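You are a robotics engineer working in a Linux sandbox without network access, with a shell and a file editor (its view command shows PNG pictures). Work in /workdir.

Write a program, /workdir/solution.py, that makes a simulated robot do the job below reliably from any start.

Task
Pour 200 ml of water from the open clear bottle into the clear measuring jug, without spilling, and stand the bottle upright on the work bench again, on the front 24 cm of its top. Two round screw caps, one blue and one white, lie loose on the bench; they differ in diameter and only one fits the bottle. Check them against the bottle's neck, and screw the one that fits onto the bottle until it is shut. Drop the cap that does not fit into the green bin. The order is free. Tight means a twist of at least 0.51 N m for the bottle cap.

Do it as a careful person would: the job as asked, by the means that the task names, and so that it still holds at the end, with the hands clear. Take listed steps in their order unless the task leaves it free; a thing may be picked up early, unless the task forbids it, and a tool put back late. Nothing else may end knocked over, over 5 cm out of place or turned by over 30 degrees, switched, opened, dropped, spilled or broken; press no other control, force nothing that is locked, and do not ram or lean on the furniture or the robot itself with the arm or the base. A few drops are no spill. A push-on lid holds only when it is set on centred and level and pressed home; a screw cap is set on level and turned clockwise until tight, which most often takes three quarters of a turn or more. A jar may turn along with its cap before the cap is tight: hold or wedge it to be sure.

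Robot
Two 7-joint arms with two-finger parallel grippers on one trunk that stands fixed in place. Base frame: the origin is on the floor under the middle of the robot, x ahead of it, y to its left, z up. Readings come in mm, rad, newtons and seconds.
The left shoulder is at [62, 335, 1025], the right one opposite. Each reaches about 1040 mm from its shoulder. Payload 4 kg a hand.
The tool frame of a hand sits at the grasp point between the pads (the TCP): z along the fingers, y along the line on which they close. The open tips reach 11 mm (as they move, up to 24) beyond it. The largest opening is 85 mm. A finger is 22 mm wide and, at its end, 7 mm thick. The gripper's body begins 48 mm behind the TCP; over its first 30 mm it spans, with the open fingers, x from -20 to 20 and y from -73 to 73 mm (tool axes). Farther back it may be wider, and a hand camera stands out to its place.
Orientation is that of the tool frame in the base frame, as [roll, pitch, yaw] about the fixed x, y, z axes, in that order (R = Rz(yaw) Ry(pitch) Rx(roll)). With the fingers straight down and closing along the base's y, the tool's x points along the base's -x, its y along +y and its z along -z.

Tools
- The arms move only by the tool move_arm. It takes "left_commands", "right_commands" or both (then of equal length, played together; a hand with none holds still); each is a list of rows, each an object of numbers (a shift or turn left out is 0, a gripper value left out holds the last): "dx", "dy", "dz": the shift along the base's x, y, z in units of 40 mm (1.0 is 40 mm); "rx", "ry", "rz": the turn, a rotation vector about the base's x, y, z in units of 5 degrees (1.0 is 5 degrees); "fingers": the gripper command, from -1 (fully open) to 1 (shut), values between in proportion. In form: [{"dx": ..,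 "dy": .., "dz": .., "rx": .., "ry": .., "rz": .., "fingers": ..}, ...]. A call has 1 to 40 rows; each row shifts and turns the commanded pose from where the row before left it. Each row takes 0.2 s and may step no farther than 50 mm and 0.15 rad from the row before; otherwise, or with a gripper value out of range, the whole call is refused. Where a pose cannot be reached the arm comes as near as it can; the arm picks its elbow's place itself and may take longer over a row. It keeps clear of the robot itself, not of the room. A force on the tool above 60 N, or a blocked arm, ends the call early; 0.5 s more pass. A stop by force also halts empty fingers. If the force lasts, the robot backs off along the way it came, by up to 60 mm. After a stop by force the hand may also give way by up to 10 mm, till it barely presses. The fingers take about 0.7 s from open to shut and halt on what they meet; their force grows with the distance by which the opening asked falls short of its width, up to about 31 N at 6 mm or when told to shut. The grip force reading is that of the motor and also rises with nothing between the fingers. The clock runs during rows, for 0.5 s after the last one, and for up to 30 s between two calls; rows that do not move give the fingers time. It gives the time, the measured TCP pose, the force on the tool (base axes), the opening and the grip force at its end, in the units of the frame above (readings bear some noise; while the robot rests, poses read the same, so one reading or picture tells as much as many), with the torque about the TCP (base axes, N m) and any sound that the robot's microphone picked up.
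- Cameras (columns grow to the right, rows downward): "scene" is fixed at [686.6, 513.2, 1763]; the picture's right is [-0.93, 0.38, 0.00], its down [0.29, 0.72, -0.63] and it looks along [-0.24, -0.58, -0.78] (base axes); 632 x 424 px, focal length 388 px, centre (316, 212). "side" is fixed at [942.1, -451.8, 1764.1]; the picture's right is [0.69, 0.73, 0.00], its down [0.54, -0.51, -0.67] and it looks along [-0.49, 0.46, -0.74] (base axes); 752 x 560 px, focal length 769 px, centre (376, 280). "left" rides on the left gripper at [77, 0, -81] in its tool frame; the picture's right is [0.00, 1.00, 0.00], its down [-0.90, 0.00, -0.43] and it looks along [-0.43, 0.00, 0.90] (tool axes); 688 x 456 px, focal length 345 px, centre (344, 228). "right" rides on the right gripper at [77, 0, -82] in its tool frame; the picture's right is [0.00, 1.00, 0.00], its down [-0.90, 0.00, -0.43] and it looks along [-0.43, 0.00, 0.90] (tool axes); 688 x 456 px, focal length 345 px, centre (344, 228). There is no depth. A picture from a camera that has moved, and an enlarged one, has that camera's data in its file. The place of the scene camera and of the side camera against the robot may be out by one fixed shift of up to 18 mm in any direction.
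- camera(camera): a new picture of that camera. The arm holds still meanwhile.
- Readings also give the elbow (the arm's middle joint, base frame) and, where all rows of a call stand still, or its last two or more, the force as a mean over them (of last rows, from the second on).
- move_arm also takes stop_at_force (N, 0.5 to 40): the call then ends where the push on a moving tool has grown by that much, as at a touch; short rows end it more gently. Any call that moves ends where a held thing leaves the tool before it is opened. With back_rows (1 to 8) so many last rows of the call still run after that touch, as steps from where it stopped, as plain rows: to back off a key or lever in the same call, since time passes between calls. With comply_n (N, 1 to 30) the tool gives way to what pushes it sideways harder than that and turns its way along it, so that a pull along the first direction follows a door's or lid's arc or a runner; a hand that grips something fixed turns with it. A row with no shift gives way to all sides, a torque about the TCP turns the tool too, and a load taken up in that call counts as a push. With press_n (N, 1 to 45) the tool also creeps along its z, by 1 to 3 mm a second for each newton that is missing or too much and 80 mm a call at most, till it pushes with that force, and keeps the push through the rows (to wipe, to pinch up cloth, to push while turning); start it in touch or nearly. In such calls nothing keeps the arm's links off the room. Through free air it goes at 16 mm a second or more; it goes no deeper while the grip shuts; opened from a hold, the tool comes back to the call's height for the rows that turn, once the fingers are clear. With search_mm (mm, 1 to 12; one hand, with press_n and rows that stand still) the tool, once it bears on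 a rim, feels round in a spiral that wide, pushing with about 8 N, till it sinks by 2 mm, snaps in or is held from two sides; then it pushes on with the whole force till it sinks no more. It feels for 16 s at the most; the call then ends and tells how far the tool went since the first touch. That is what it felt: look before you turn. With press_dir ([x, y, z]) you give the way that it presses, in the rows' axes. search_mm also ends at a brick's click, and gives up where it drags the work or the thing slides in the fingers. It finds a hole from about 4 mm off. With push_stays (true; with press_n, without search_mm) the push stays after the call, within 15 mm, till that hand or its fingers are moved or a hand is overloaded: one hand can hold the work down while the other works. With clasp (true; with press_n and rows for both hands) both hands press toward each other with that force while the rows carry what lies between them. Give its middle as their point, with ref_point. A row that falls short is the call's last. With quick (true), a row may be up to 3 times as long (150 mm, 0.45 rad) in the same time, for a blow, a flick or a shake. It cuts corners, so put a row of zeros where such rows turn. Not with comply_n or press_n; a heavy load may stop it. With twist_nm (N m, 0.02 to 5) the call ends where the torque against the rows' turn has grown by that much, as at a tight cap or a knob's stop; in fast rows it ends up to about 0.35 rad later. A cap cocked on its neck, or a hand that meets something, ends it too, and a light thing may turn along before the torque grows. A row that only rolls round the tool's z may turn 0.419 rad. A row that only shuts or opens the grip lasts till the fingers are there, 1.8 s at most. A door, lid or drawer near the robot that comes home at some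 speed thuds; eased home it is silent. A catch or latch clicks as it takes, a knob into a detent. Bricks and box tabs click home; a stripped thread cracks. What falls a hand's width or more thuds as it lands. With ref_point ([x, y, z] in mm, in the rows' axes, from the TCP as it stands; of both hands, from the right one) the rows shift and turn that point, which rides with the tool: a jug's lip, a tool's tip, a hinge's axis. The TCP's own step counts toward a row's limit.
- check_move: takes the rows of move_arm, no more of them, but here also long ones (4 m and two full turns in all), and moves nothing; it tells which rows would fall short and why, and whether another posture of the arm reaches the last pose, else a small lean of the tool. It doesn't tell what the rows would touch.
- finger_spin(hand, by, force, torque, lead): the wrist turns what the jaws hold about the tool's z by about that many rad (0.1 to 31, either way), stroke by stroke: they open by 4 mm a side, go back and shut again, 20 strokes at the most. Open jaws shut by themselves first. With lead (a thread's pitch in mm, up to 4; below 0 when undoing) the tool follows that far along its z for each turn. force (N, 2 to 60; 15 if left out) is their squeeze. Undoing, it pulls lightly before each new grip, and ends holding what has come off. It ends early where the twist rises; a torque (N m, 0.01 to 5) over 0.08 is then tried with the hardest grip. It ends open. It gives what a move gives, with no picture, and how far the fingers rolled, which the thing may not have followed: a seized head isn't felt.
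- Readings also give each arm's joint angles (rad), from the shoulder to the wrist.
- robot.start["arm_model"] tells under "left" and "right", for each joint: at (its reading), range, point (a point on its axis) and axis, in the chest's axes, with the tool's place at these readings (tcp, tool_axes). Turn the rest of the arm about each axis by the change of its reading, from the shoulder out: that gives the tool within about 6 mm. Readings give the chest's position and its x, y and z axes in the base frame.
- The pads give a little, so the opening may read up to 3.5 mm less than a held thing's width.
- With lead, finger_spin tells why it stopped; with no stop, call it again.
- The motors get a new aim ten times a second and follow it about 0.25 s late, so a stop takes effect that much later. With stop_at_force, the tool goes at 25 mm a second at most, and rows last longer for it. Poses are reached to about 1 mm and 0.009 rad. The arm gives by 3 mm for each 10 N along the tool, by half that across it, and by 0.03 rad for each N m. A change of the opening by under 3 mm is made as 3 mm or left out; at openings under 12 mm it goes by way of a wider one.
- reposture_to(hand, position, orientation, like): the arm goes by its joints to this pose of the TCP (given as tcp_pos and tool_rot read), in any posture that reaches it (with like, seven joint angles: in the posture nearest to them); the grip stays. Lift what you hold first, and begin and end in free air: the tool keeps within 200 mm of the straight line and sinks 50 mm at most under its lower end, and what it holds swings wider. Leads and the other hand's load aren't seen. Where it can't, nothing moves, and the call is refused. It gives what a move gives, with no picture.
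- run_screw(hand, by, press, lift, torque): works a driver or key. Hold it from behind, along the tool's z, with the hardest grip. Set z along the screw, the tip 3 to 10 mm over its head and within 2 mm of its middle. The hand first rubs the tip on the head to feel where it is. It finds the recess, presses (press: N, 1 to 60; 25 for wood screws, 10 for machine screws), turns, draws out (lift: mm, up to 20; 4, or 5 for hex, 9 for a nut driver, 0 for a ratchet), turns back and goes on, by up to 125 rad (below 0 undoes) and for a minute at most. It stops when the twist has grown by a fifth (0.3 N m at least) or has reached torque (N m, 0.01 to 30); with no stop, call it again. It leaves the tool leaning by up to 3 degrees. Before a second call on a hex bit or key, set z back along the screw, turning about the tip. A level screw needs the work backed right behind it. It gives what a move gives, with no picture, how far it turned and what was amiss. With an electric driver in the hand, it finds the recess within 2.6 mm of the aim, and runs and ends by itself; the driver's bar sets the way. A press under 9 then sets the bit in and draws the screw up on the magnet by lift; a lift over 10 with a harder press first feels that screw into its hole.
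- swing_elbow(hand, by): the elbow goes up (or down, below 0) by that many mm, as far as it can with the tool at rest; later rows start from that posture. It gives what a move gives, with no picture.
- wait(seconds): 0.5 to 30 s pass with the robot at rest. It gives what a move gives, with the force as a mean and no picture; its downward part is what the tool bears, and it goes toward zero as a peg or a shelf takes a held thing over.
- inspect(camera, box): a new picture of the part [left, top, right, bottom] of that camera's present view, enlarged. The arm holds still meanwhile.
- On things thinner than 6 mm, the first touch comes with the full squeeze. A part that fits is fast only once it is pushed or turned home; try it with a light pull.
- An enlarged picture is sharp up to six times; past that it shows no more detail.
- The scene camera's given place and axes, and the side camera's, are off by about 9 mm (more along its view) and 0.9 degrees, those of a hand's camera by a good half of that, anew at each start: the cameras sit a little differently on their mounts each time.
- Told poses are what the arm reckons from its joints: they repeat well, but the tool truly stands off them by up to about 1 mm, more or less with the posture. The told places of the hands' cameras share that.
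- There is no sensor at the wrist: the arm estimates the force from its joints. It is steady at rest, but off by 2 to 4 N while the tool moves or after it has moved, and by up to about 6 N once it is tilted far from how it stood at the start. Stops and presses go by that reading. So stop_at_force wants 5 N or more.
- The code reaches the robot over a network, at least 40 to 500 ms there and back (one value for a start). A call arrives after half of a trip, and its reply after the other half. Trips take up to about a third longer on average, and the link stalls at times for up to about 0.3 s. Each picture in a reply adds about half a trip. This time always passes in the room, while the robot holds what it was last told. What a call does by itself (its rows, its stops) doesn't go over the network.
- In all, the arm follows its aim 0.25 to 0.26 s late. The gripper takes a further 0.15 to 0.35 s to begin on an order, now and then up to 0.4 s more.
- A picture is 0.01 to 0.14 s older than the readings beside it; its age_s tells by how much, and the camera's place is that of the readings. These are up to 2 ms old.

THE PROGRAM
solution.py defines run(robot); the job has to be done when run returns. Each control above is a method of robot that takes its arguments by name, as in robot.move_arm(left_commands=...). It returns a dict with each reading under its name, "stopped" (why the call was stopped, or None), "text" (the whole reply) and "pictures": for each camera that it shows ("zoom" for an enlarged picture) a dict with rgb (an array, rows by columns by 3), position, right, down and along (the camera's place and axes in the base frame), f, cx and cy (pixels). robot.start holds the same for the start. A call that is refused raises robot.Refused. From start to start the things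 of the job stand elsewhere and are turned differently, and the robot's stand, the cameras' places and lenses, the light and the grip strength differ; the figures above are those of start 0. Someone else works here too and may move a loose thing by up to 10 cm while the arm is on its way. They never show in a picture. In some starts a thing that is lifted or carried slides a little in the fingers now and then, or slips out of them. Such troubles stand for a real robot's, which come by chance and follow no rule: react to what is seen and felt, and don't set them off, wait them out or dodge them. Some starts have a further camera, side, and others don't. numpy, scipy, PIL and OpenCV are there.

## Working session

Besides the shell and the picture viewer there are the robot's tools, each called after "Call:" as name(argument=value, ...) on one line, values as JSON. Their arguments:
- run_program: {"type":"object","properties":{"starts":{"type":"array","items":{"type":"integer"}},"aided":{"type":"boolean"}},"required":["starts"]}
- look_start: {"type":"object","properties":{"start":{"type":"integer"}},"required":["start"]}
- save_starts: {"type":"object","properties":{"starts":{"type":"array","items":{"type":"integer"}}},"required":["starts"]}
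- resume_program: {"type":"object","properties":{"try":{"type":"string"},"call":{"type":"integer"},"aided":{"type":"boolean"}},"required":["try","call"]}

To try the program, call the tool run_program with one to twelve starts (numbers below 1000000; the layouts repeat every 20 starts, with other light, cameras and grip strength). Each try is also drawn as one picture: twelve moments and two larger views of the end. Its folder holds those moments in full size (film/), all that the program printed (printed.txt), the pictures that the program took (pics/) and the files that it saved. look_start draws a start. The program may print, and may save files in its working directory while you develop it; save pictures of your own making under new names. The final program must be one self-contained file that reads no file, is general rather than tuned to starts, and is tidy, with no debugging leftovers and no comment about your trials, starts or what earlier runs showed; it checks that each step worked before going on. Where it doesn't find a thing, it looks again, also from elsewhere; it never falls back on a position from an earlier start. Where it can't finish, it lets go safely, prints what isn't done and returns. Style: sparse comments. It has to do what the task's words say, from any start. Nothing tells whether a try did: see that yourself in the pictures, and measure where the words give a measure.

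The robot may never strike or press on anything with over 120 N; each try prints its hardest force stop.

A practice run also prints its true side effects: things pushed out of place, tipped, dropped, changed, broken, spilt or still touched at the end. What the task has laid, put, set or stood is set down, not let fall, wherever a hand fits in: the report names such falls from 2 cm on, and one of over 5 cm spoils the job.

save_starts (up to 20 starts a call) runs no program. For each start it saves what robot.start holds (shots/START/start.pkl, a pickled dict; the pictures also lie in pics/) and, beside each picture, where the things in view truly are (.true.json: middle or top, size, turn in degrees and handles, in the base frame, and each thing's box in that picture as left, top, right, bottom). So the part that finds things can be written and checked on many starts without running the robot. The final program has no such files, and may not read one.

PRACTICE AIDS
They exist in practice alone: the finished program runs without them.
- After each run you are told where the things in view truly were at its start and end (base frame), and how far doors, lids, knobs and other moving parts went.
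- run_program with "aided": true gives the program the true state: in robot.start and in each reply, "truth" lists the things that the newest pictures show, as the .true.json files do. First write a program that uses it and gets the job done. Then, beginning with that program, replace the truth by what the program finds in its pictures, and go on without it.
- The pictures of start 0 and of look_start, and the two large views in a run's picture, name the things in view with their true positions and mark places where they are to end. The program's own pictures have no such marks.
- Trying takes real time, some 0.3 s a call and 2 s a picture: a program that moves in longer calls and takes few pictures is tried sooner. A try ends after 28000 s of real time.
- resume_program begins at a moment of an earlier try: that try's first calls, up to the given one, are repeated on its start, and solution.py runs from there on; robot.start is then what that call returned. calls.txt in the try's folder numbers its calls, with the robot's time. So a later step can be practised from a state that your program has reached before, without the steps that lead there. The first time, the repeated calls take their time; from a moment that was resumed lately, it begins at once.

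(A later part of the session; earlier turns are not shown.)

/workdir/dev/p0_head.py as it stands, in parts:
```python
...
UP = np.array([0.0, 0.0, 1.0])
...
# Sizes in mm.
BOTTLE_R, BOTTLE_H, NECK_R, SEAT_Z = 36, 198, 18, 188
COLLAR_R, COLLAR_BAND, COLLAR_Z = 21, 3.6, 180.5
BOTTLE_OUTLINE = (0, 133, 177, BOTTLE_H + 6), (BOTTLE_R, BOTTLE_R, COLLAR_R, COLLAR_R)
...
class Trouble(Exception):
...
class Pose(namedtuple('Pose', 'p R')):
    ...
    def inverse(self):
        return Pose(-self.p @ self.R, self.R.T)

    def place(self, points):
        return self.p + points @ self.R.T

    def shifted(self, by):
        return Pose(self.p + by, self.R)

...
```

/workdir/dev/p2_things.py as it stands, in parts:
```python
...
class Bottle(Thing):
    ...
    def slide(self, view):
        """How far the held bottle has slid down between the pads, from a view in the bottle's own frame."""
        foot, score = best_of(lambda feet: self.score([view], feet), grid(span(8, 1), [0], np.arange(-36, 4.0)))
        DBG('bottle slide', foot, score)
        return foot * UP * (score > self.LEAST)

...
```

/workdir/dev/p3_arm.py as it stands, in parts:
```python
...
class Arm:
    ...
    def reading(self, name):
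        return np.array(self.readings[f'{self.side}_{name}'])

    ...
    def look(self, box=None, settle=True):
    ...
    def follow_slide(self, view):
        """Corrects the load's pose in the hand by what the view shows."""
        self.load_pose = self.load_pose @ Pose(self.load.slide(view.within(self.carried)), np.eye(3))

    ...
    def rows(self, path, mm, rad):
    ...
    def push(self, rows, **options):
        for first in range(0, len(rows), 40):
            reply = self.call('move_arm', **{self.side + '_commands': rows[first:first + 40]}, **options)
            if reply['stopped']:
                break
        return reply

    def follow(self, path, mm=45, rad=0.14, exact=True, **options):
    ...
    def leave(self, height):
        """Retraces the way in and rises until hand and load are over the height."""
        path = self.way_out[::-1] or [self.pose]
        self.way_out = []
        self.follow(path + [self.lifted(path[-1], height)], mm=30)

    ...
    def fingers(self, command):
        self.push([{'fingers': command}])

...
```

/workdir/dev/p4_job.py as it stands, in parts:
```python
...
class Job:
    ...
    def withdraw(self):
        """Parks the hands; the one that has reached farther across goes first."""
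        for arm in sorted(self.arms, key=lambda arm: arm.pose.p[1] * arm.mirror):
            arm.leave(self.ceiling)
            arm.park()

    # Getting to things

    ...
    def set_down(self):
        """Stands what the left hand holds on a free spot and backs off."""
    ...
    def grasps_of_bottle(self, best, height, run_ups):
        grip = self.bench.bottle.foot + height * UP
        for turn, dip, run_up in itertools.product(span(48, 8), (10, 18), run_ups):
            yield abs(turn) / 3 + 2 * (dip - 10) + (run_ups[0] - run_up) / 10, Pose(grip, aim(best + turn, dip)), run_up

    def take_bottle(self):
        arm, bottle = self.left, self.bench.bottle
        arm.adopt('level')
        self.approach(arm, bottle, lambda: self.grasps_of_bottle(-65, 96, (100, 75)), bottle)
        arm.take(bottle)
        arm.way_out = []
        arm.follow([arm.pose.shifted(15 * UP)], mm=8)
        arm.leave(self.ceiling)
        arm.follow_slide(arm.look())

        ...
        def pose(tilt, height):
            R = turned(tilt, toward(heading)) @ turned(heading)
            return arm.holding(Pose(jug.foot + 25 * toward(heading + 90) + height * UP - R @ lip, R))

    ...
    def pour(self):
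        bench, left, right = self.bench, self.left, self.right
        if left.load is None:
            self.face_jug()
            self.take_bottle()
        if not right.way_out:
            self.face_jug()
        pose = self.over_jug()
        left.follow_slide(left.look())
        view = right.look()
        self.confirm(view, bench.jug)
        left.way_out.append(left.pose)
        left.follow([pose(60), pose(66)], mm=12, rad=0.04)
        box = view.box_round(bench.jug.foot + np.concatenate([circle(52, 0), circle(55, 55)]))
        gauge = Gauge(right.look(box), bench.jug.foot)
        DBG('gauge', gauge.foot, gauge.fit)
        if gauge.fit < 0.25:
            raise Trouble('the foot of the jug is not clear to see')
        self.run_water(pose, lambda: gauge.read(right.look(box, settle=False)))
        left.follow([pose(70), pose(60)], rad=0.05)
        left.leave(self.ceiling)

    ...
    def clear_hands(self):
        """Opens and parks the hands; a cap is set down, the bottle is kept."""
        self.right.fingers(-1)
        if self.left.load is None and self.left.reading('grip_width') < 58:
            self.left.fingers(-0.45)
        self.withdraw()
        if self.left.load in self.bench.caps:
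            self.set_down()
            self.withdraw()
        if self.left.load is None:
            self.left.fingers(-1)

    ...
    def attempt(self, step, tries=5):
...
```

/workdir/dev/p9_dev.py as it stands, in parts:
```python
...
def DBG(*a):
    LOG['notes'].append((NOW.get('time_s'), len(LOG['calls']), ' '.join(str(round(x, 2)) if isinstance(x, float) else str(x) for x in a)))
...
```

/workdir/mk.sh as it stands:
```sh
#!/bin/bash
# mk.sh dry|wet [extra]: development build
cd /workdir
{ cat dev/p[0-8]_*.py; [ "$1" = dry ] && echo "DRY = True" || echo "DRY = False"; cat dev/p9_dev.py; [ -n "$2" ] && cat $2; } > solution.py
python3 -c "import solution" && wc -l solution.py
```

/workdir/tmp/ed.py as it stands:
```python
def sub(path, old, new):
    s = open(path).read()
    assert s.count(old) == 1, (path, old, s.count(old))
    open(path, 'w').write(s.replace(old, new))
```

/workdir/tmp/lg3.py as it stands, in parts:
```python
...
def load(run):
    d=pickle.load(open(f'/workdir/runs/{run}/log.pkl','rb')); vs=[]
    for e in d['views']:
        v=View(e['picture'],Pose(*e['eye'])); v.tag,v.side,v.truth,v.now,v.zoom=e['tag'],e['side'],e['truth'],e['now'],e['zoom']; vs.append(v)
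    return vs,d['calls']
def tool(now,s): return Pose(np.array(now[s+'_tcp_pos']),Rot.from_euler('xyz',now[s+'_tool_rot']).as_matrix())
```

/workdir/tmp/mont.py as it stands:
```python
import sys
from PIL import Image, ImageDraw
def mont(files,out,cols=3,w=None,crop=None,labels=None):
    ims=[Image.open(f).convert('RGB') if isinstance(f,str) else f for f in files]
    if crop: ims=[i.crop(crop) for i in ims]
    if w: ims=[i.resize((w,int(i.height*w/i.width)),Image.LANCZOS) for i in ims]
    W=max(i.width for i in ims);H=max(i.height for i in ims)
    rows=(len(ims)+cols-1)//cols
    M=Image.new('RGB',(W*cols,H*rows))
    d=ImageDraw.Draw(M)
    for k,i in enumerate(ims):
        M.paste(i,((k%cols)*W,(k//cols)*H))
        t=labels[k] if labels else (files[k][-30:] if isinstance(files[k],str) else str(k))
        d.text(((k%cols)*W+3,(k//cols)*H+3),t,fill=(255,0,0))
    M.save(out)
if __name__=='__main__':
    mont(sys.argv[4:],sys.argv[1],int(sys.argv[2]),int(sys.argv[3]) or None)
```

```bash
cd /workdir && python3 - <<'E'
import sys
sys.path.insert(0, 'tmp')
from ed import sub
sub('dev/p2_things.py', 'np.arange(-36, 4.0)', 'np.arange(-60, 4.0)')
sub('dev/p0_head.py', 'BOTTLE_R, BOTTLE_H, NECK_R, SEAT_Z = 36, 198, 18, 188\n', 'BOTTLE_R, BOTTLE_H, NECK_R, SEAT_Z, GRIP_Z = 36, 198, 18, 188, 96\n')
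sub('dev/p4_job.py', 'self.grasps_of_bottle(-65, 96, (100, 75))', 'self.grasps_of_bottle(-65, GRIP_Z, (100, 75))')
sub('dev/p4_job.py', '''        arm.leave(self.ceiling)
        arm.follow_slide(arm.look())

    def face_jug(self):''', '''        arm.leave(self.ceiling)

    def face_jug(self):''')
sub('dev/p4_job.py', '''            self.take_bottle()
        if not right.way_out:
''', '''            self.take_bottle()
        left.follow_slide(left.look())
        if left.load_pose.inverse.p[2] > GRIP_Z + 25:
            self.set_down()
            raise Trouble('the bottle has slid far down between the fingers')
        if not right.way_out:
''')
sub('dev/p4_job.py', '''        if self.left.load is None and self.left.reading('grip_width') < 58:
            self.left.fingers(-0.45)
''', '''        if self.left.load is None and self.left.reading('finger_force') > 3:
            self.left.fingers(-0.45 if self.left.reading('grip_width') < 50 else -1)
''')
E
cat > dev/x_slide.py <<'E'

_take, MODES = Arm.take, []
def take(self, thing):
    _take(self, thing)
    if isinstance(thing, Bottle) and MODES:
        up = MODES.pop(0)
        self.fingers(-1); self.push(self.rows([self.pose.shifted(up * UP)], 20, 1)); self.fingers(1)
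        DBG('emulated', up, self.reading('grip_width'), self.reading('finger_force'))
        self.way_out = []
        self.follow([self.pose])
Arm.take = take
def _run(robot):
    job = Job(robot)
    MODES[:] = [np.random.default_rng().uniform(55, 70), np.random.default_rng().uniform(30, 50)]
    job.attempt(job.take_stock); job.attempt(job.fill_jug); job.attempt(job.stand_bottle)
E
cd tmp && python3 - <<'E'
from lg3 import *
import collections
F=collections.defaultdict(list)
for f in glob.glob('/workdir/runs/01[58]_*/log.pkl'):
    for c in pickle.load(open(f,'rb'))['calls']:
        r=c[4]
        if 'left_grip_width' in r: F[int(r['left_grip_width']//8*8)].append(r['left_finger_force'])
for k in sorted(F): print(k,len(F[k]),np.percentile(F[k],[0,1,50,99,100]))
E
cd .. && ./mk.sh wet dev/x_slide.py
```

```text
0 5 [16.1  16.49 27.4  30.88 31.  ]
16 2 [1.7  1.7  1.75 1.8  1.8 ]
32 3 [ 1.6   2.19 31.3  32.18 32.2 ]
40 457 [26.9  27.06 33.9  40.2  40.3 ]
56 225 [0.  0.  0.1 0.2 0.2]
64 573 [ 0.   10.28 33.8  39.9  40.1 ]
80 1493 [0.  0.  0.1 0.2 0.3]
1491 solution.py
```

Call:
run_program(starts=[40,43,46,49], aided=true)

```text
start 40: the program ran to its end; ended at 547 s after 374 calls; force stops 0; side effects: none; picture: runs/025_start40/film.png
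truly, at the start (base frame, mm): water bottle middle [589.0, -1.0, 979.0], turned 41.0 degrees; measuring jug middle [587.0, -279.0, 952.0], turned -86.0 degrees; bench front edge top [500.0, -100.0, 880.0], turned 180.0 degrees; canister cap middle [480.0, -80.0, 888.0], turned 180.0 degrees; passed bin middle [657.0, 162.0, 910.0], turned 44.0 degrees; bottle cap middle [480.0, 120.0, 888.0], turned 180.0 degrees
truly, at the end (base frame, mm): water bottle middle [488.0, 297.0, 979.0], turned 30.0 degrees; measuring jug middle [549.0, -208.0, 952.0], turned -87.0 degrees; bench front edge top [500.0, -100.0, 880.0], turned 180.0 degrees; canister cap middle [480.0, -80.0, 888.0], turned 180.0 degrees; passed bin middle [657.0, 162.0, 910.0], turned 44.0 degrees; tester power switch middle [697.0, -390.0, 966.0], turned to 0.0 degrees (shut 0.0, open 90.0); bottle cap middle [480.0, 120.0, 888.0], turned 180.0 degrees; rework bin middle [730.0, 335.0, 910.0], turned 180.0 degrees; green start button middle [695.0, -210.0, 961.0], slid to -0.0 (shut 0.0, open 4.0)
truly, parts that move: yellow read button slides from 0 (shut) to 4 (open) mm: -0 at the start, -0 to -0 on the way, -0 at the end; green start button slides from 0 (shut) to 4 (open) mm: -0 at the start, -0 to -0 on the way, -0 at the end; tester power switch turns from 0 (shut) to 90 (open) degrees: 0 at the start, 0 to 0 on the way, 0 at the end; tester lid turns from 0 (shut) to 100 (open) degrees: 100 at the start, 100 to 100 on the way, 100 at the end; test probes slides from 0 (shut) to 3 (open) mm: -0 at the start, -0 to -0 on the way, -0 at the end
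The collar of the neck is 42 mm wide: the blue cap (41 mm) fits, the white cap (48 mm) does not.
Trouble: the jug is not seen where it was.
Trouble: the bottle has slipped out of the hand.
Trouble: the bottle has slipped out of the hand.
Poured 201 ml.

start 43: the program ran to its end; ended at 456 s after 320 calls; force stops 0; side effects: none; picture: runs/025_start43/film.png
truly, at the start (base frame, mm): water bottle middle [492.0, 12.0, 979.0], turned 112.0 degrees; measuring jug middle [540.0, -243.0, 952.0], turned 63.0 degrees; bench front edge top [500.0, -100.0, 880.0], turned 180.0 degrees; canister cap middle [480.0, -80.0, 888.0], turned 180.0 degrees; passed bin middle [680.0, 139.0, 910.0], turned -153.0 degrees; bottle cap middle [480.0, 120.0, 888.0], turned 180.0 degrees
truly, at the end (base frame, mm): water bottle middle [486.0, 298.0, 979.0], turned 90.0 degrees; measuring jug middle [540.0, -243.0, 952.0], turned 63.0 degrees; bench front edge top [500.0, -100.0, 880.0], turned 180.0 degrees; canister cap middle [480.0, -80.0, 888.0], turned 180.0 degrees; passed bin middle [680.0, 139.0, 910.0], turned -153.0 degrees; tester power switch middle [697.0, -390.0, 966.0], turned to 0.0 degrees (shut 0.0, open 90.0); bottle cap middle [480.0, 120.0, 888.0], turned 180.0 degrees; rework bin middle [730.0, 335.0, 910.0], turned 180.0 degrees; green start button middle [695.0, -210.0, 961.0], slid to -0.0 (shut 0.0, open 4.0)
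truly, parts that move: yellow read button slides from 0 (shut) to 4 (open) mm: -0 at the start, -0 to -0 on the way, -0 at the end; green start button slides from 0 (shut) to 4 (open) mm: -0 at the start, -0 to -0 on the way, -0 at the end; tester power switch turns from 0 (shut) to 90 (open) degrees: 0 at the start, 0 to 0 on the way, 0 at the end; tester lid turns from 0 (shut) to 100 (open) degrees: 100 at the start, 100 to 100 on the way, 100 at the end; test probes slides from 0 (shut) to 3 (open) mm: -0 at the start, -0 to -0 on the way, -0 at the end
The collar of the neck is 42 mm wide: the blue cap (41 mm) fits, the white cap (48 mm) does not.
Trouble: the bottle has slipped out of the hand.
Trouble: the bottle has slid far down between the fingers.
Poured 201 ml.

start 46: the program ran to its end; ended at 458 s after 324 calls; force stops 0; side effects: none; picture: runs/025_start46/film.png
truly, at the start (base frame, mm): water bottle middle [584.0, -74.0, 979.0], turned 177.0 degrees; measuring jug middle [559.0, -263.0, 952.0], turned 95.0 degrees; bench front edge top [500.0, -100.0, 880.0], turned 180.0 degrees; canister cap middle [480.0, -80.0, 888.0], turned 180.0 degrees; passed bin middle [703.0, 172.0, 910.0], turned 35.0 degrees; bottle cap middle [480.0, 120.0, 888.0], turned 180.0 degrees
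truly, at the end (base frame, mm): water bottle middle [486.0, 300.0, 979.0], turned 150.0 degrees; measuring jug middle [559.0, -263.0, 952.0], turned 95.0 degrees; bench front edge top [500.0, -100.0, 880.0], turned 180.0 degrees; canister cap middle [480.0, -80.0, 888.0], turned 180.0 degrees; passed bin middle [703.0, 172.0, 910.0], turned 35.0 degrees; tester power switch middle [697.0, -390.0, 966.0], turned to 0.0 degrees (shut 0.0, open 90.0); bottle cap middle [480.0, 120.0, 888.0], turned 180.0 degrees; rework bin middle [730.0, 335.0, 910.0], turned 180.0 degrees; green start button middle [695.0, -210.0, 961.0], slid to -0.0 (shut 0.0, open 4.0)
truly, parts that move: yellow read button slides from 0 (shut) to 4 (open) mm: -0 at the start, -0 to -0 on the way, -0 at the end; green start button slides from 0 (shut) to 4 (open) mm: -0 at the start, -0 to -0 on the way, -0 at the end; tester power switch turns from 0 (shut) to 90 (open) degrees: 0 at the start, 0 to 0 on the way, 0 at the end; tester lid turns from 0 (shut) to 100 (open) degrees: 100 at the start, 100 to 100 on the way, 100 at the end; test probes slides from 0 (shut) to 3 (open) mm: -0 at the start, -0 to -0 on the way, -0 at the end
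The collar of the neck is 42 mm wide: the blue cap (41 mm) fits, the white cap (48 mm) does not.
Trouble: the bottle has slipped out of the hand.
Trouble: the bottle has slid far down between the fingers.
Poured 197 ml.

start 49: the program ran to its end; ended at 522 s after 316 calls; force stops 0; side effects: none; picture: runs/025_start49/film.png
truly, at the start (base frame, mm): water bottle middle [621.0, -65.0, 979.0], turned 66.0 degrees; measuring jug middle [578.0, -277.0, 952.0], turned 171.0 degrees; bench front edge top [550.0, -100.0, 880.0], turned 180.0 degrees; canister cap middle [530.0, -80.0, 888.0], turned 180.0 degrees; passed bin middle [684.0, 149.0, 910.0], turned -86.0 degrees; bottle cap middle [530.0, 120.0, 888.0], turned 180.0 degrees
truly, at the end (base frame, mm): water bottle middle [537.0, 341.0, 979.0], turned 47.0 degrees; measuring jug middle [578.0, -277.0, 952.0], turned 171.0 degrees; bench front edge top [550.0, -100.0, 880.0], turned 180.0 degrees; canister cap middle [530.0, -80.0, 888.0], turned 180.0 degrees; passed bin middle [684.0, 149.0, 910.0], turned -86.0 degrees; bottle cap middle [530.0, 120.0, 888.0], turned 180.0 degrees; tester power switch middle [747.0, -390.0, 966.0], turned to 0.0 degrees (shut 0.0, open 90.0); rework bin middle [780.0, 335.0, 910.0], turned 180.0 degrees
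truly, parts that move: yellow read button slides from 0 (shut) to 4 (open) mm: -0 at the start, -0 to -0 on the way, -0 at the end; green start button slides from 0 (shut) to 4 (open) mm: -0 at the start, -0 to -0 on the way, -0 at the end; tester power switch turns from 0 (shut) to 90 (open) degrees: 0 at the start, 0 to 0 on the way, 0 at the end; tester lid turns from 0 (shut) to 100 (open) degrees: 100 at the start, 100 to 100 on the way, 100 at the end; test probes slides from 0 (shut) to 3 (open) mm: -0 at the start, -0 to -0 on the way, -0 at the end
The collar of the neck is 41 mm wide: the blue cap (41 mm) fits, the white cap (48 mm) does not.
Trouble: the bottle has slipped out of the hand.
Trouble: the bottle has slid far down between the fingers.
Poured 201 ml.
```

```bash
cd /workdir; for d in runs/025_*; do echo $d; grep -h "emulated\|bottle slide\|touch\|TROUBLE\|stopped\|MISSED" $d/notes.txt | cut -c1-150; done
```

```text
runs/025_start40
78.0 #47 MISSED attempt/fill_jug/pour/face_jug/approach jug 0.97 -0.03 err [ 36.8 -70.7] view 11
78.0 #47 TROUBLE fill_jug the jug is not seen where it was
189.0 #127 emulated 69.85 50.8 34.8
189.8 #128 TROUBLE fill_jug the bottle has slipped out of the hand
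324.3 #213 emulated 49.94 68.0 34.1
326.7 #215 TROUBLE fill_jug the bottle has slipped out of the hand
460.7 #301 bottle slide [-2.  0. -7.] 0.61121583
468.4 #306 bottle slide [-1.  0.  1.] 0.65784174
517.6 #359 bottle slide [-1.  0.  0.] 0.650675
533.3 #363 touch [487.3 299.7 879.8]
runs/025_start43
117.4 #70 emulated 59.45 61.3 42.6
118.2 #71 TROUBLE fill_jug the bottle has slipped out of the hand
242.1 #156 emulated 31.86 71.3 42.7
246.9 #161 bottle slide [  8.   0. -55.] 0.32963488
260.7 #165 touch [486.2 299.6 875.3]
264.0 #168 TROUBLE fill_jug the bottle has slid far down between the fingers
381.4 #253 bottle slide [3. 0. 0.] 0.3616409
391.3 #258 bottle slide [-1.  0. -1.] 0.4065483
426.9 #305 bottle slide [-1.  0.  0.] 0.39656582
442.9 #309 touch [485.8 300.7 889.7]
runs/025_start46
117.3 #70 emulated 59.23 60.7 30.5
118.0 #71 TROUBLE fill_jug the bottle has slipped out of the hand
243.2 #156 emulated 31.62 71.3 31.3
247.8 #161 bottle slide [ -3.   0. -31.] 0.61248136
262.0 #165 touch [485.7 299.5 881.9]
265.2 #168 TROUBLE fill_jug the bottle has slid far down between the fingers
381.8 #253 bottle slide [ -1.   0. -16.] 0.5220757
391.5 #258 bottle slide [-3.  0.  1.] 0.5508706
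428.9 #309 bottle slide [-8.  0. -8.] 0.48054942
445.4 #313 touch [485.2 300.2 885.3]
runs/025_start49
130.8 #70 emulated 57.84 62.3 31.5
131.8 #71 TROUBLE fill_jug the bottle has slipped out of the hand
276.0 #156 emulated 40.28 70.1 32.0
281.5 #161 bottle slide [ -3.   0. -37.] 0.591212
297.0 #165 touch [535.7 340.7 881.8]
300.8 #168 TROUBLE fill_jug the bottle has slid far down between the fingers
431.8 #253 bottle slide [8. 0. 0.] 0.7890704
443.2 #258 bottle slide [-1.  0.  1.] 0.9130027
488.5 #301 bottle slide [-1.  0.  0.] 0.91324574
506.0 #305 touch [536.2 339.7 880.1]
```

```bash
cd /workdir/tmp && python3 - <<'E'
from lg3 import *
for run in ('025_start43','025_start46'):
    vs,calls=load(run); print(run)
    last=None
    for i,c in enumerate(calls):
        if i>248 and c[0]=='move_arm' and c[1]=='left':
            r=c[4]; t=[t for t in r.get('truth',[]) if t['name']=='water bottle']
            if not t: continue
            T=tool(r,'left'); q=T.inverse.place(np.array(t[0]['centre']))
            if 'run_water' in c[2] and i%6: continue
            print(' ',i,c[2][-28:],r['left_tcp_pos'],q,t[0]['tilt'],t[0]['foot_top_z'],r['left_grip_width'],bool(r['stopped']))
E
```

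```text
025_start43
  249 pt/fill_jug/pour/take_bottle [479.2, 295.4, 990.3] [ 2.55 -0.07 -1.08] 0 [894.0, 1092.0] 70.7 False
  250 pt/fill_jug/pour/take_bottle [479.3, 295.6, 1156.2] [ 2.67  0.11 -0.96] 0 [1060.0, 1258.0] 70.5 False
  254 tempt/fill_jug/pour/over_jug [554.6, -219.2, 1155.9] [ 0.73 -0.25 -2.15] 1 [1058.0, 1257.0] 68.9 False
  255 tempt/fill_jug/pour/over_jug [593.8, -153.8, 1144.7] [ 0.79  0.38 -1.61] 55 [1052.0, 1238.0] 68.9 False
  260 attempt/fill_jug/pour [596.0, -148.5, 1111.1] [ 1.39 -0.25 -1.75] 66 [1032.0, 1192.0] 68.9 False
  264 empt/fill_jug/pour/run_water [596.5, -148.1, 1111.1] [ 0.72 -0.58 -1.49] 68 [1034.0, 1190.0] 68.9 False
  270 empt/fill_jug/pour/run_water [597.3, -146.4, 1111.5] [ 0.52 -0.25 -2.32] 74 [1042.0, 1182.0] 68.9 False
  276 empt/fill_jug/pour/run_water [597.0, -145.9, 1109.4] [ 0.86 -0.39 -1.86] 80 [1048.0, 1171.0] 68.9 False
  282 empt/fill_jug/pour/run_water [596.7, -147.3, 1111.6] [ 0.33 -0.36 -1.7 ] 86 [1061.0, 1163.0] 68.9 False
  288 empt/fill_jug/pour/run_water [597.1, -146.3, 1111.3] [ 0.42  0.34 -2.07] 86 [1061.0, 1162.0] 68.9 False
  294 empt/fill_jug/pour/run_water [598.4, -147.2, 1111.3] [ 0.61  0.36 -2.32] 86 [1061.0, 1162.0] 68.9 False
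  301 attempt/fill_jug/pour [595.1, -151.0, 1110.2] [ 0.98 -0.15 -2.02] 60 [1023.0, 1199.0] 68.9 False
  302 attempt/fill_jug/pour [555.0, -220.2, 1155.5] [ 1.07 -0.06 -2.56] 1 [1057.0, 1256.0] 68.9 False
  306 ttempt/stand_bottle/set_down [488.2, 298.9, 1158.7] [-2.03 -0.37 -1.76] 2 [1057.0, 1257.0] 68.9 False
  307 ttempt/stand_bottle/set_down [485.9, 299.3, 1022.1] [-7.65 -0.15 -2.53] 3 [914.0, 1116.0] 68.9 False
  308 ttempt/stand_bottle/set_down [486.1, 300.0, 986.8] [-7.25  0.24 -1.95] 3 [879.0, 1081.0] 68.9 True
  309 ttempt/stand_bottle/set_down [486.1, 300.1, 987.1] [-7.69 -0.02 -2.77] 3 [879.0, 1081.0] 68.9 False
  310 stand_bottle/set_down/let_go [486.2, 300.0, 987.3] [-7.86  0.66  3.28] 0 [880.0, 1078.0] 85.3 False
  311 ttempt/stand_bottle/set_down [462.2, 385.5, 1002.5] [-7.57 -0.15 93.37] 0 [880.0, 1078.0] 85.3 False
  317 ttempt/stand_bottle/withdraw [462.9, 385.1, 1143.6] [-146.44   -0.57  117.34] 0 [880.0, 1078.0] 85.3 False
  319 ttempt/stand_bottle/withdraw [470.1, 350.0, 1199.5] [-207.69   -1.95   91.85] 0 [880.0, 1078.0] 85.3 False
025_start46
  249 pt/fill_jug/pour/take_bottle [485.7, 299.2, 992.1] [-13.01  -0.58   1.66] 0 [880.0, 1078.0] 69.3 False
  250 pt/fill_jug/pour/take_bottle [485.6, 299.2, 1154.8] [-12.7   -0.67   1.68] 0 [1043.0, 1241.0] 69.3 False
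  254 tempt/fill_jug/pour/over_jug [583.4, -240.0, 1172.5] [-12.32  -1.07   2.19] 1 [1060.0, 1259.0] 69.3 False
  255 tempt/fill_jug/pour/over_jug [613.3, -184.6, 1153.0] [-12.95  -0.59   2.35] 55 [1048.0, 1244.0] 69.3 False
  260 attempt/fill_jug/pour [616.4, -180.2, 1112.1] [-13.41  -0.47   1.62] 66 [1020.0, 1194.0] 69.3 False
  264 empt/fill_jug/pour/run_water [617.8, -179.8, 1112.4] [-13.02  -0.49   2.15] 68 [1024.0, 1191.0] 69.3 False
  270 empt/fill_jug/pour/run_water [617.4, -178.9, 1112.9] [-13.07   0.23   2.57] 74 [1033.0, 1185.0] 69.3 False
  276 empt/fill_jug/pour/run_water [617.0, -177.8, 1113.4] [-13.35   0.14   1.63] 80 [1045.0, 1178.0] 69.3 False
  282 empt/fill_jug/pour/run_water [617.8, -178.5, 1117.2] [-12.99   0.28   1.8 ] 86 [1059.0, 1174.0] 69.3 False
  288 empt/fill_jug/pour/run_water [617.0, -180.0, 1118.4] [-11.95   0.45  -2.25] 90 [1067.0, 1169.0] 68.6 False
  294 empt/fill_jug/pour/run_water [617.1, -180.1, 1118.9] [-12.02   0.07  -2.38] 91 [1067.0, 1171.0] 68.6 False
  300 empt/fill_jug/pour/run_water [616.6, -179.8, 1118.2] [-11.9    0.38  -1.81] 91 [1066.0, 1171.0] 68.6 False
  305 attempt/fill_jug/pour [614.5, -182.6, 1112.7] [-11.96  -0.06  -2.03] 60 [1013.0, 1201.0] 68.6 False
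  306 attempt/fill_jug/pour [582.4, -239.7, 1171.4] [-18.14  -0.79  -2.5 ] 3 [1053.0, 1256.0] 68.6 False
  310 ttempt/stand_bottle/set_down [486.1, 298.5, 1179.0] [-23.99  -0.    -3.77] 5 [1053.0, 1259.0] 68.6 False
  311 ttempt/stand_bottle/set_down [486.4, 300.9, 1043.6] [-23.54   0.52  -3.53] 5 [917.0, 1124.0] 68.6 False
  312 ttempt/stand_bottle/set_down [485.1, 300.0, 1003.6] [-23.68   0.02  -4.31] 5 [878.0, 1084.0] 68.6 True
  313 ttempt/stand_bottle/set_down [485.7, 300.7, 1004.2] [-24.13  -0.22  -3.49] 5 [878.0, 1084.0] 68.6 False
  314 stand_bottle/set_down/let_go [485.7, 300.6, 1004.3] [-24.83  -0.07   4.9 ] 0 [880.0, 1078.0] 85.1 False
  315 ttempt/stand_bottle/set_down [462.3, 386.9, 1018.8] [-23.72  -0.34  95.57] 0 [880.0, 1078.0] 85.1 False
  318 ttempt/stand_bottle/withdraw [462.3, 386.3, 1143.6] [-146.53   -0.09  116.75] 0 [880.0, 1078.0] 85.1 False
  320 ttempt/stand_bottle/withdraw [469.8, 349.4, 1200.1] [-208.62   -2.38   89.77] 0 [880.0, 1078.0] 85.1 False
```

```bash
cd /workdir && python3 mkfinal.py && python3 -c "import solution" && cp solution.py old/final_v3.py && mkdir -p old/v5_dev && cp dev/p*.py old/v5_dev/ && diff old/final_v2.py solution.py; grep -n "DBG\|open(\|pickle\|truth" solution.py
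```

```text
unused def __matmul__
1392 lines
21c21
< BOTTLE_R, BOTTLE_H, NECK_R, SEAT_Z = 36, 198, 18, 188
---
> BOTTLE_R, BOTTLE_H, NECK_R, SEAT_Z, GRIP_Z = 36, 198, 18, 188, 96
366c366
<         foot, score = best_of(lambda feet: self.score([view], feet), grid(span(8, 1), [0], np.arange(-36, 4.0)))
---
>         foot, score = best_of(lambda feet: self.score([view], feet), grid(span(8, 1), [0], np.arange(-60, 4.0)))
1029c1029
<         self.approach(arm, bottle, lambda: self.grasps_of_bottle(-65, 96, (100, 75)), bottle)
---
>         self.approach(arm, bottle, lambda: self.grasps_of_bottle(-65, GRIP_Z, (100, 75)), bottle)
1034d1033
<         arm.follow_slide(arm.look())
1090a1090,1093
>         left.follow_slide(left.look())
>         if left.load_pose.inverse.p[2] > GRIP_Z + 25:
>             self.set_down()
>             raise Trouble('the bottle has slid far down between the fingers')
1340,1341c1343,1344
<         if self.left.load is None and self.left.reading('grip_width') < 58:
<             self.left.fingers(-0.45)
---
>         if self.left.load is None and self.left.reading('finger_force') > 3:
>             self.left.fingers(-0.45 if self.left.reading('grip_width') < 50 else -1)
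```

Call:
run_program(starts=[2010,2031,2052,2073,2094,2115,2136,2157,2178,2199])

```text
start 2010: the program ran to its end; ended at 425 s after 241 calls; force stops 0; side effects: none; picture: runs/026_start2010/film.png
truly, at the start (base frame, mm): water bottle middle [524.0, -120.0, 979.0], turned 114.0 degrees; measuring jug middle [511.0, -298.0, 952.0], turned -149.0 degrees; bench front edge top [450.0, -150.0, 880.0], turned 180.0 degrees; canister cap middle [430.0, -130.0, 888.0], turned 180.0 degrees; passed bin middle [649.0, 117.0, 910.0], turned -147.0 degrees; bottle cap middle [430.0, 70.0, 888.0], turned 180.0 degrees; green start button middle [645.0, -260.0, 961.0], slid to -0.0 (shut 0.0, open 4.0)
truly, at the end (base frame, mm): water bottle middle [434.0, 262.0, 979.0], turned 96.0 degrees; measuring jug middle [511.0, -298.0, 952.0], turned -149.0 degrees; bench front edge top [450.0, -150.0, 880.0], turned 180.0 degrees; canister cap middle [648.0, 115.0, 892.0], turned 168.0 degrees; passed bin middle [649.0, 117.0, 910.0], turned -147.0 degrees; bottle cap middle [434.0, 262.0, 1074.0], turned -53.0 degrees; tester power switch middle [647.0, -440.0, 966.0], turned to 0.0 degrees (shut 0.0, open 90.0); green start button middle [645.0, -260.0, 961.0], slid to -0.0 (shut 0.0, open 4.0); test probes middle [792.0, -347.0, 960.0], slid to -0.0 (shut 0.0, open 3.0); rework bin middle [680.0, 285.0, 910.0], turned 180.0 degrees; circuit board middle [680.0, 510.0, 889.0], turned -98.0 degrees
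truly, parts that move: green start button slides from 0 (shut) to 4 (open) mm: -0 at the start, -0 to -0 on the way, -0 at the end; yellow read button slides from 0 (shut) to 4 (open) mm: -0 at the start, -0 to -0 on the way, -0 at the end; tester power switch turns from 0 (shut) to 90 (open) degrees: 0 at the start, 0 to 0 on the way, 0 at the end; test probes slides from 0 (shut) to 3 (open) mm: -0 at the start, -0 to -0 on the way, -0 at the end; tester lid turns from 0 (shut) to 100 (open) degrees: 100 at the start, 100 to 100 on the way, 100 at the end
The collar of the neck is 41 mm wide: the blue cap (41 mm) fits, the white cap (48 mm) does not.
Poured 203 ml.
The job is done.

start 2031: the program ran to its end; ended at 425 s after 232 calls; force stops 0; side effects: none; picture: runs/026_start2031/film.png
truly, at the start (base frame, mm): water bottle middle [564.0, -97.0, 979.0], turned 173.0 degrees; measuring jug middle [562.0, -393.0, 952.0], turned 131.0 degrees; bench front edge top [500.0, -150.0, 880.0], turned 180.0 degrees; canister cap middle [480.0, -130.0, 888.0], turned 180.0 degrees; passed bin middle [730.0, 150.0, 910.0], turned 180.0 degrees; bottle cap middle [480.0, 70.0, 888.0], turned 180.0 degrees
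truly, at the end (base frame, mm): water bottle middle [485.0, 259.0, 979.0], turned 148.0 degrees; measuring jug middle [562.0, -393.0, 952.0], turned 131.0 degrees; bench front edge top [500.0, -150.0, 880.0], turned 180.0 degrees; canister cap middle [753.0, 147.0, 892.0], turned 144.0 degrees; passed bin middle [730.0, 150.0, 910.0], turned 180.0 degrees; bottle cap middle [485.0, 259.0, 1074.0], turned -58.0 degrees; tester power switch middle [697.0, -440.0, 966.0], turned to 0.0 degrees (shut 0.0, open 90.0); green start button middle [695.0, -260.0, 961.0], slid to -0.0 (shut 0.0, open 4.0)
truly, parts that move: yellow read button slides from 0 (shut) to 4 (open) mm: -0 at the start, -0 to -0 on the way, -0 at the end; green start button slides from 0 (shut) to 4 (open) mm: -0 at the start, -0 to -0 on the way, -0 at the end; tester power switch turns from 0 (shut) to 90 (open) degrees: 0 at the start, 0 to 0 on the way, 0 at the end; tester lid turns from 0 (shut) to 100 (open) degrees: 100 at the start, 100 to 100 on the way, 100 at the end; test probes slides from 0 (shut) to 3 (open) mm: -0 at the start, -0 to -0 on the way, -0 at the end
The collar of the neck is 41 mm wide: the blue cap (41 mm) fits, the white cap (48 mm) does not.
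Poured 199 ml.
The job is done.

start 2052: the program ran to its end; ended at 837 s after 403 calls; force stops 0; side effects: none; picture: runs/026_start2052/film.png
truly, at the start (base frame, mm): water bottle middle [597.0, 1.0, 979.0], turned 28.0 degrees; measuring jug middle [562.0, -228.0, 952.0], turned 133.0 degrees; bench front edge top [500.0, -50.0, 880.0], turned 180.0 degrees; canister cap middle [480.0, -30.0, 888.0], turned 180.0 degrees; passed bin middle [646.0, 215.0, 910.0], turned -101.0 degrees; bottle cap middle [480.0, 170.0, 888.0], turned 180.0 degrees
truly, at the end (base frame, mm): water bottle middle [485.0, 381.0, 979.0], turned 10.0 degrees; measuring jug middle [562.0, -228.0, 952.0], turned 133.0 degrees; bench front edge top [500.0, -50.0, 880.0], turned 180.0 degrees; canister cap middle [647.0, 213.0, 892.0], turned 173.0 degrees; passed bin middle [646.0, 215.0, 910.0], turned -101.0 degrees; bottle cap middle [485.0, 381.0, 1073.0], turned -46.0 degrees; tester power switch middle [697.0, -340.0, 966.0], turned to 0.0 degrees (shut 0.0, open 90.0); green start button middle [695.0, -160.0, 961.0], slid to -0.0 (shut 0.0, open 4.0); rework bin middle [730.0, 385.0, 910.0], turned 180.0 degrees
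truly, parts that move: yellow read button slides from 0 (shut) to 4 (open) mm: -0 at the start, -0 to -0 on the way, -0 at the end; green start button slides from 0 (shut) to 4 (open) mm: -0 at the start, -0 to -0 on the way, -0 at the end; tester power switch turns from 0 (shut) to 90 (open) degrees: 0 at the start, 0 to 0 on the way, 0 at the end; tester lid turns from 0 (shut) to 100 (open) degrees: 100 at the start, 100 to 100 on the way, 100 at the end; test probes slides from 0 (shut) to 3 (open) mm: -0 at the start, -0 to -0 on the way, -0 at the end
The collar of the neck is 41 mm wide: the blue cap (41 mm) fits, the white cap (48 mm) does not.
Trouble: the bottle has slipped out of the hand.
Trouble: the bottle has slipped out of the hand.
Poured 211 ml.
The job is done.

start 2073: the program ran to its end; ended at 436 s after 234 calls; force stops 0; side effects: none; picture: runs/026_start2073/film.png
truly, at the start (base frame, mm): water bottle middle [536.0, 73.0, 979.0], turned -93.0 degrees; measuring jug middle [518.0, -191.0, 952.0], turned 25.0 degrees; bench front edge top [450.0, -50.0, 880.0], turned 180.0 degrees; canister cap middle [430.0, -30.0, 888.0], turned 180.0 degrees; passed bin middle [680.0, 250.0, 910.0], turned 180.0 degrees; bottle cap middle [430.0, 170.0, 888.0], turned 180.0 degrees; green start button middle [645.0, -160.0, 961.0], slid to -0.0 (shut 0.0, open 4.0); tester power switch middle [647.0, -340.0, 966.0], turned to 0.0 degrees (shut 0.0, open 90.0)
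truly, at the end (base frame, mm): water bottle middle [436.0, 340.0, 979.0], turned -101.0 degrees; measuring jug middle [518.0, -191.0, 952.0], turned 25.0 degrees; bench front edge top [450.0, -50.0, 880.0], turned 180.0 degrees; canister cap middle [681.0, 249.0, 892.0], turned 127.0 degrees; passed bin middle [680.0, 250.0, 910.0], turned 180.0 degrees; bottle cap middle [436.0, 340.0, 1073.0], turned -49.0 degrees; tester power switch middle [647.0, -340.0, 966.0], turned to 0.0 degrees (shut 0.0, open 90.0); green start button middle [645.0, -160.0, 961.0], slid to -0.0 (shut 0.0, open 4.0); rework bin middle [680.0, 385.0, 910.0], turned 180.0 degrees; test probes middle [792.0, -247.0, 960.0], slid to -0.0 (shut 0.0, open 3.0); circuit board middle [667.0, -599.0, 918.0], turned 179.0 degrees
truly, parts that move: green start button slides from 0 (shut) to 4 (open) mm: -0 at the start, -0 to -0 on the way, -0 at the end; tester power switch turns from 0 (shut) to 90 (open) degrees: 0 at the start, 0 to 0 on the way, 0 at the end; yellow read button slides from 0 (shut) to 4 (open) mm: -0 at the start, -0 to -0 on the way, -0 at the end; tester lid turns from 0 (shut) to 100 (open) degrees: 100 at the start, 100 to 100 on the way, 100 at the end; test probes slides from 0 (shut) to 3 (open) mm: -0 at the start, -0 to -0 on the way, -0 at the end
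The collar of the neck is 42 mm wide: the blue cap (41 mm) fits, the white cap (48 mm) does not.
Poured 207 ml.
The job is done.

start 2094: the program ran to its end; ended at 426 s after 241 calls; force stops 0; side effects: none; picture: runs/026_start2094/film.png
truly, at the start (base frame, mm): water bottle middle [584.0, -20.0, 979.0], turned 95.0 degrees; measuring jug middle [559.0, -324.0, 952.0], turned 123.0 degrees; bench front edge top [500.0, -100.0, 880.0], turned 180.0 degrees; canister cap middle [480.0, -80.0, 888.0], turned 180.0 degrees; passed bin middle [667.0, 168.0, 910.0], turned 47.0 degrees; bottle cap middle [480.0, 120.0, 888.0], turned 180.0 degrees; green start button middle [695.0, -210.0, 961.0], slid to -0.0 (shut 0.0, open 4.0)
truly, at the end (base frame, mm): water bottle middle [486.0, 301.0, 979.0], turned 83.0 degrees; measuring jug middle [559.0, -324.0, 952.0], turned 123.0 degrees; bench front edge top [500.0, -100.0, 880.0], turned 180.0 degrees; canister cap middle [669.0, 168.0, 892.0], turned 180.0 degrees; passed bin middle [667.0, 168.0, 910.0], turned 47.0 degrees; bottle cap middle [486.0, 301.0, 1074.0], turned -58.0 degrees; tester power switch middle [697.0, -390.0, 966.0], turned to 0.0 degrees (shut 0.0, open 90.0); green start button middle [695.0, -210.0, 961.0], slid to -0.0 (shut 0.0, open 4.0); rework bin middle [730.0, 335.0, 910.0], turned 180.0 degrees; test probes middle [842.0, -297.0, 960.0], slid to -0.0 (shut 0.0, open 3.0)
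truly, parts that move: green start button slides from 0 (shut) to 4 (open) mm: -0 at the start, -0 to -0 on the way, -0 at the end; yellow read button slides from 0 (shut) to 4 (open) mm: -0 at the start, -0 to -0 on the way, -0 at the end; tester power switch turns from 0 (shut) to 90 (open) degrees: 0 at the start, 0 to 0 on the way, 0 at the end; tester lid turns from 0 (shut) to 100 (open) degrees: 100 at the start, 100 to 100 on the way, 100 at the end; test probes slides from 0 (shut) to 3 (open) mm: -0 at the start, -0 to -0 on the way, -0 at the end
The collar of the neck is 41 mm wide: the blue cap (41 mm) fits, the white cap (48 mm) does not.
Poured 200 ml.
The job is done.

start 2115: the program ran to its end; ended at 558 s after 291 calls; force stops 0; side effects: none; picture: runs/026_start2115/film.png
truly, at the start (base frame, mm): water bottle middle [571.0, -32.0, 979.0], turned 180.0 degrees; measuring jug middle [577.0, -226.0, 952.0], turned 119.0 degrees; bench front edge top [500.0, -50.0, 880.0], turned 180.0 degrees; canister cap middle [480.0, -30.0, 888.0], turned 180.0 degrees; passed bin middle [654.0, 204.0, 910.0], turned -159.0 degrees; bottle cap middle [480.0, 170.0, 888.0], turned 180.0 degrees; green start button middle [695.0, -160.0, 961.0], slid to -0.0 (shut 0.0, open 4.0)
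truly, at the end (base frame, mm): water bottle middle [488.0, 359.0, 979.0], turned 170.0 degrees; measuring jug middle [517.0, -185.0, 952.0], turned 120.0 degrees; bench front edge top [500.0, -50.0, 880.0], turned 180.0 degrees; canister cap middle [651.0, 200.0, 892.0], turned -174.0 degrees; passed bin middle [654.0, 204.0, 910.0], turned -159.0 degrees; bottle cap middle [488.0, 359.0, 1073.0], turned -50.0 degrees; tester power switch middle [697.0, -340.0, 966.0], turned to 0.0 degrees (shut 0.0, open 90.0); green start button middle [695.0, -160.0, 961.0], slid to -0.0 (shut 0.0, open 4.0); rework bin middle [730.0, 385.0, 910.0], turned 180.0 degrees
truly, parts that move: green start button slides from 0 (shut) to 4 (open) mm: -0 at the start, -0 to -0 on the way, -0 at the end; yellow read button slides from 0 (shut) to 4 (open) mm: -0 at the start, -0 to -0 on the way, -0 at the end; tester power switch turns from 0 (shut) to 90 (open) degrees: 0 at the start, 0 to 0 on the way, 0 at the end; tester lid turns from 0 (shut) to 100 (open) degrees: 100 at the start, 100 to 100 on the way, 100 at the end; test probes slides from 0 (shut) to 3 (open) mm: -0 at the start, -0 to -0 on the way, -0 at the end
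The collar of the neck is 42 mm wide: the blue cap (41 mm) fits, the white cap (48 mm) does not.
Trouble: the jug is not seen where it was.
Poured 206 ml.
The job is done.

start 2136: the program ran to its end; ended at 396 s after 242 calls; force stops 0; side effects: none; picture: runs/026_start2136/film.png
truly, at the start (base frame, mm): water bottle middle [566.0, -26.0, 979.0], turned 22.0 degrees; measuring jug middle [566.0, -296.0, 952.0], turned -159.0 degrees; bench front edge top [500.0, -100.0, 880.0], turned 180.0 degrees; canister cap middle [480.0, -80.0, 888.0], turned 180.0 degrees; passed bin middle [786.0, 170.0, 910.0], turned 177.0 degrees; bottle cap middle [480.0, 120.0, 888.0], turned 180.0 degrees; green start button middle [695.0, -210.0, 961.0], slid to -0.0 (shut 0.0, open 4.0)
truly, at the end (base frame, mm): water bottle middle [487.0, 300.0, 979.0], turned 13.0 degrees; measuring jug middle [566.0, -296.0, 952.0], turned -159.0 degrees; bench front edge top [500.0, -100.0, 880.0], turned 180.0 degrees; canister cap middle [809.0, 168.0, 892.0], turned -72.0 degrees; passed bin middle [786.0, 170.0, 910.0], turned 177.0 degrees; bottle cap middle [487.0, 300.0, 1073.0], turned -52.0 degrees; tester power switch middle [697.0, -390.0, 966.0], turned to 0.0 degrees (shut 0.0, open 90.0); green start button middle [695.0, -210.0, 961.0], slid to -0.0 (shut 0.0, open 4.0); rework bin middle [730.0, 335.0, 910.0], turned 180.0 degrees
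truly, parts that move: green start button slides from 0 (shut) to 4 (open) mm: -0 at the start, -0 to -0 on the way, -0 at the end; yellow read button slides from 0 (shut) to 4 (open) mm: -0 at the start, -0 to -0 on the way, -0 at the end; tester power switch turns from 0 (shut) to 90 (open) degrees: 0 at the start, 0 to 0 on the way, 0 at the end; tester lid turns from 0 (shut) to 100 (open) degrees: 100 at the start, 100 to 100 on the way, 100 at the end; test probes slides from 0 (shut) to 3 (open) mm: -0 at the start, -0 to -0 on the way, -0 at the end
The collar of the neck is 42 mm wide: the blue cap (41 mm) fits, the white cap (48 mm) does not.
Poured 200 ml.
The job is done.

start 2157: the program ran to its end; ended at 482 s after 233 calls; force stops 0; side effects: none; picture: runs/026_start2157/film.png
truly, at the start (base frame, mm): water bottle middle [546.0, -45.0, 979.0], turned -94.0 degrees; measuring jug middle [562.0, -341.0, 952.0], turned -13.0 degrees; bench front edge top [500.0, -150.0, 880.0], turned 180.0 degrees; canister cap middle [480.0, -130.0, 888.0], turned 180.0 degrees; passed bin middle [633.0, 107.0, 910.0], turned 21.0 degrees; bottle cap middle [480.0, 70.0, 888.0], turned 180.0 degrees
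truly, at the end (base frame, mm): water bottle middle [486.0, 257.0, 979.0], turned -100.0 degrees; measuring jug middle [562.0, -341.0, 952.0], turned -13.0 degrees; bench front edge top [500.0, -150.0, 880.0], turned 180.0 degrees; canister cap middle [633.0, 106.0, 892.0], turned 170.0 degrees; passed bin middle [633.0, 107.0, 910.0], turned 21.0 degrees; bottle cap middle [486.0, 257.0, 1073.0], turned -51.0 degrees; tester power switch middle [697.0, -440.0, 966.0], turned to 0.0 degrees (shut 0.0, open 90.0); green start button middle [695.0, -260.0, 961.0], slid to -0.0 (shut 0.0, open 4.0)
truly, parts that move: yellow read button slides from 0 (shut) to 4 (open) mm: -0 at the start, -0 to -0 on the way, -0 at the end; green start button slides from 0 (shut) to 4 (open) mm: -0 at the start, -0 to -0 on the way, -0 at the end; tester power switch turns from 0 (shut) to 90 (open) degrees: 0 at the start, 0 to 0 on the way, 0 at the end; tester lid turns from 0 (shut) to 100 (open) degrees: 100 at the start, 100 to 100 on the way, 100 at the end; test probes slides from 0 (shut) to 3 (open) mm: -0 at the start, -0 to -0 on the way, -0 at the end
The collar of the neck is 42 mm wide: the blue cap (41 mm) fits, the white cap (48 mm) does not.
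Poured 211 ml.
The job is done.

start 2178: the program ran to its end; ended at 413 s after 245 calls; force stops 0; side effects: none; picture: runs/026_start2178/film.png
truly, at the start (base frame, mm): water bottle middle [561.0, -7.0, 979.0], turned -79.0 degrees; measuring jug middle [557.0, -264.0, 952.0], turned -10.0 degrees; bench front edge top [500.0, -50.0, 880.0], turned 180.0 degrees; canister cap middle [480.0, -30.0, 888.0], turned 180.0 degrees; passed bin middle [674.0, 174.0, 910.0], turned 32.0 degrees; bottle cap middle [480.0, 170.0, 888.0], turned 180.0 degrees; green start button middle [695.0, -160.0, 961.0], slid to -0.0 (shut 0.0, open 4.0)
truly, at the end (base frame, mm): water bottle middle [487.0, 340.0, 979.0], turned -92.0 degrees; measuring jug middle [557.0, -264.0, 952.0], turned -10.0 degrees; bench front edge top [500.0, -50.0, 880.0], turned 180.0 degrees; canister cap middle [675.0, 173.0, 892.0], turned 156.0 degrees; passed bin middle [674.0, 174.0, 910.0], turned 32.0 degrees; bottle cap middle [487.0, 340.0, 1073.0], turned -52.0 degrees; tester power switch middle [697.0, -340.0, 966.0], turned to 0.0 degrees (shut 0.0, open 90.0); green start button middle [695.0, -160.0, 961.0], slid to -0.0 (shut 0.0, open 4.0); rework bin middle [730.0, 385.0, 910.0], turned 180.0 degrees
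truly, parts that move: green start button slides from 0 (shut) to 4 (open) mm: -0 at the start, -0 to -0 on the way, -0 at the end; yellow read button slides from 0 (shut) to 4 (open) mm: -0 at the start, -0 to -0 on the way, -0 at the end; tester power switch turns from 0 (shut) to 90 (open) degrees: 0 at the start, 0 to 0 on the way, 0 at the end; tester lid turns from 0 (shut) to 100 (open) degrees: 100 at the start, 100 to 100 on the way, 100 at the end; test probes slides from 0 (shut) to 3 (open) mm: -0 at the start, -0 to -0 on the way, -0 at the end
The collar of the neck is 42 mm wide: the blue cap (41 mm) fits, the white cap (48 mm) does not.
Poured 199 ml.
The job is done.

start 2199: the program ran to its end; ended at 392 s after 241 calls; force stops 0; side effects: none; picture: runs/026_start2199/film.png
truly, at the start (base frame, mm): water bottle middle [577.0, -38.0, 979.0], turned -25.0 degrees; measuring jug middle [573.0, -274.0, 952.0], turned 35.0 degrees; bench front edge top [500.0, -100.0, 880.0], turned 180.0 degrees; canister cap middle [480.0, -80.0, 888.0], turned 180.0 degrees; passed bin middle [670.0, 182.0, 910.0], turned -92.0 degrees; bottle cap middle [480.0, 120.0, 888.0], turned 180.0 degrees
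truly, at the end (base frame, mm): water bottle middle [488.0, 321.0, 979.0], turned -33.0 degrees; measuring jug middle [573.0, -274.0, 952.0], turned 35.0 degrees; bench front edge top [500.0, -100.0, 880.0], turned 180.0 degrees; canister cap middle [663.0, 181.0, 892.0], turned -179.0 degrees; passed bin middle [670.0, 182.0, 910.0], turned -92.0 degrees; bottle cap middle [488.0, 321.0, 1073.0], turned -51.0 degrees; tester power switch middle [697.0, -390.0, 966.0], turned to 0.0 degrees (shut 0.0, open 90.0); green start button middle [695.0, -210.0, 961.0], slid to -0.0 (shut 0.0, open 4.0); rework bin middle [730.0, 335.0, 910.0], turned 180.0 degrees
truly, parts that move: yellow read button slides from 0 (shut) to 4 (open) mm: -0 at the start, -0 to -0 on the way, -0 at the end; green start button slides from 0 (shut) to 4 (open) mm: -0 at the start, -0 to -0 on the way, -0 at the end; tester power switch turns from 0 (shut) to 90 (open) degrees: 0 at the start, 0 to 0 on the way, 0 at the end; tester lid turns from 0 (shut) to 100 (open) degrees: 100 at the start, 100 to 100 on the way, 100 at the end; test probes slides from 0 (shut) to 3 (open) mm: -0 at the start, -0 to -0 on the way, -0 at the end
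The collar of the neck is 42 mm wide: the blue cap (41 mm) fits, the white cap (48 mm) does not.
Poured 201 ml.
The job is done.
```

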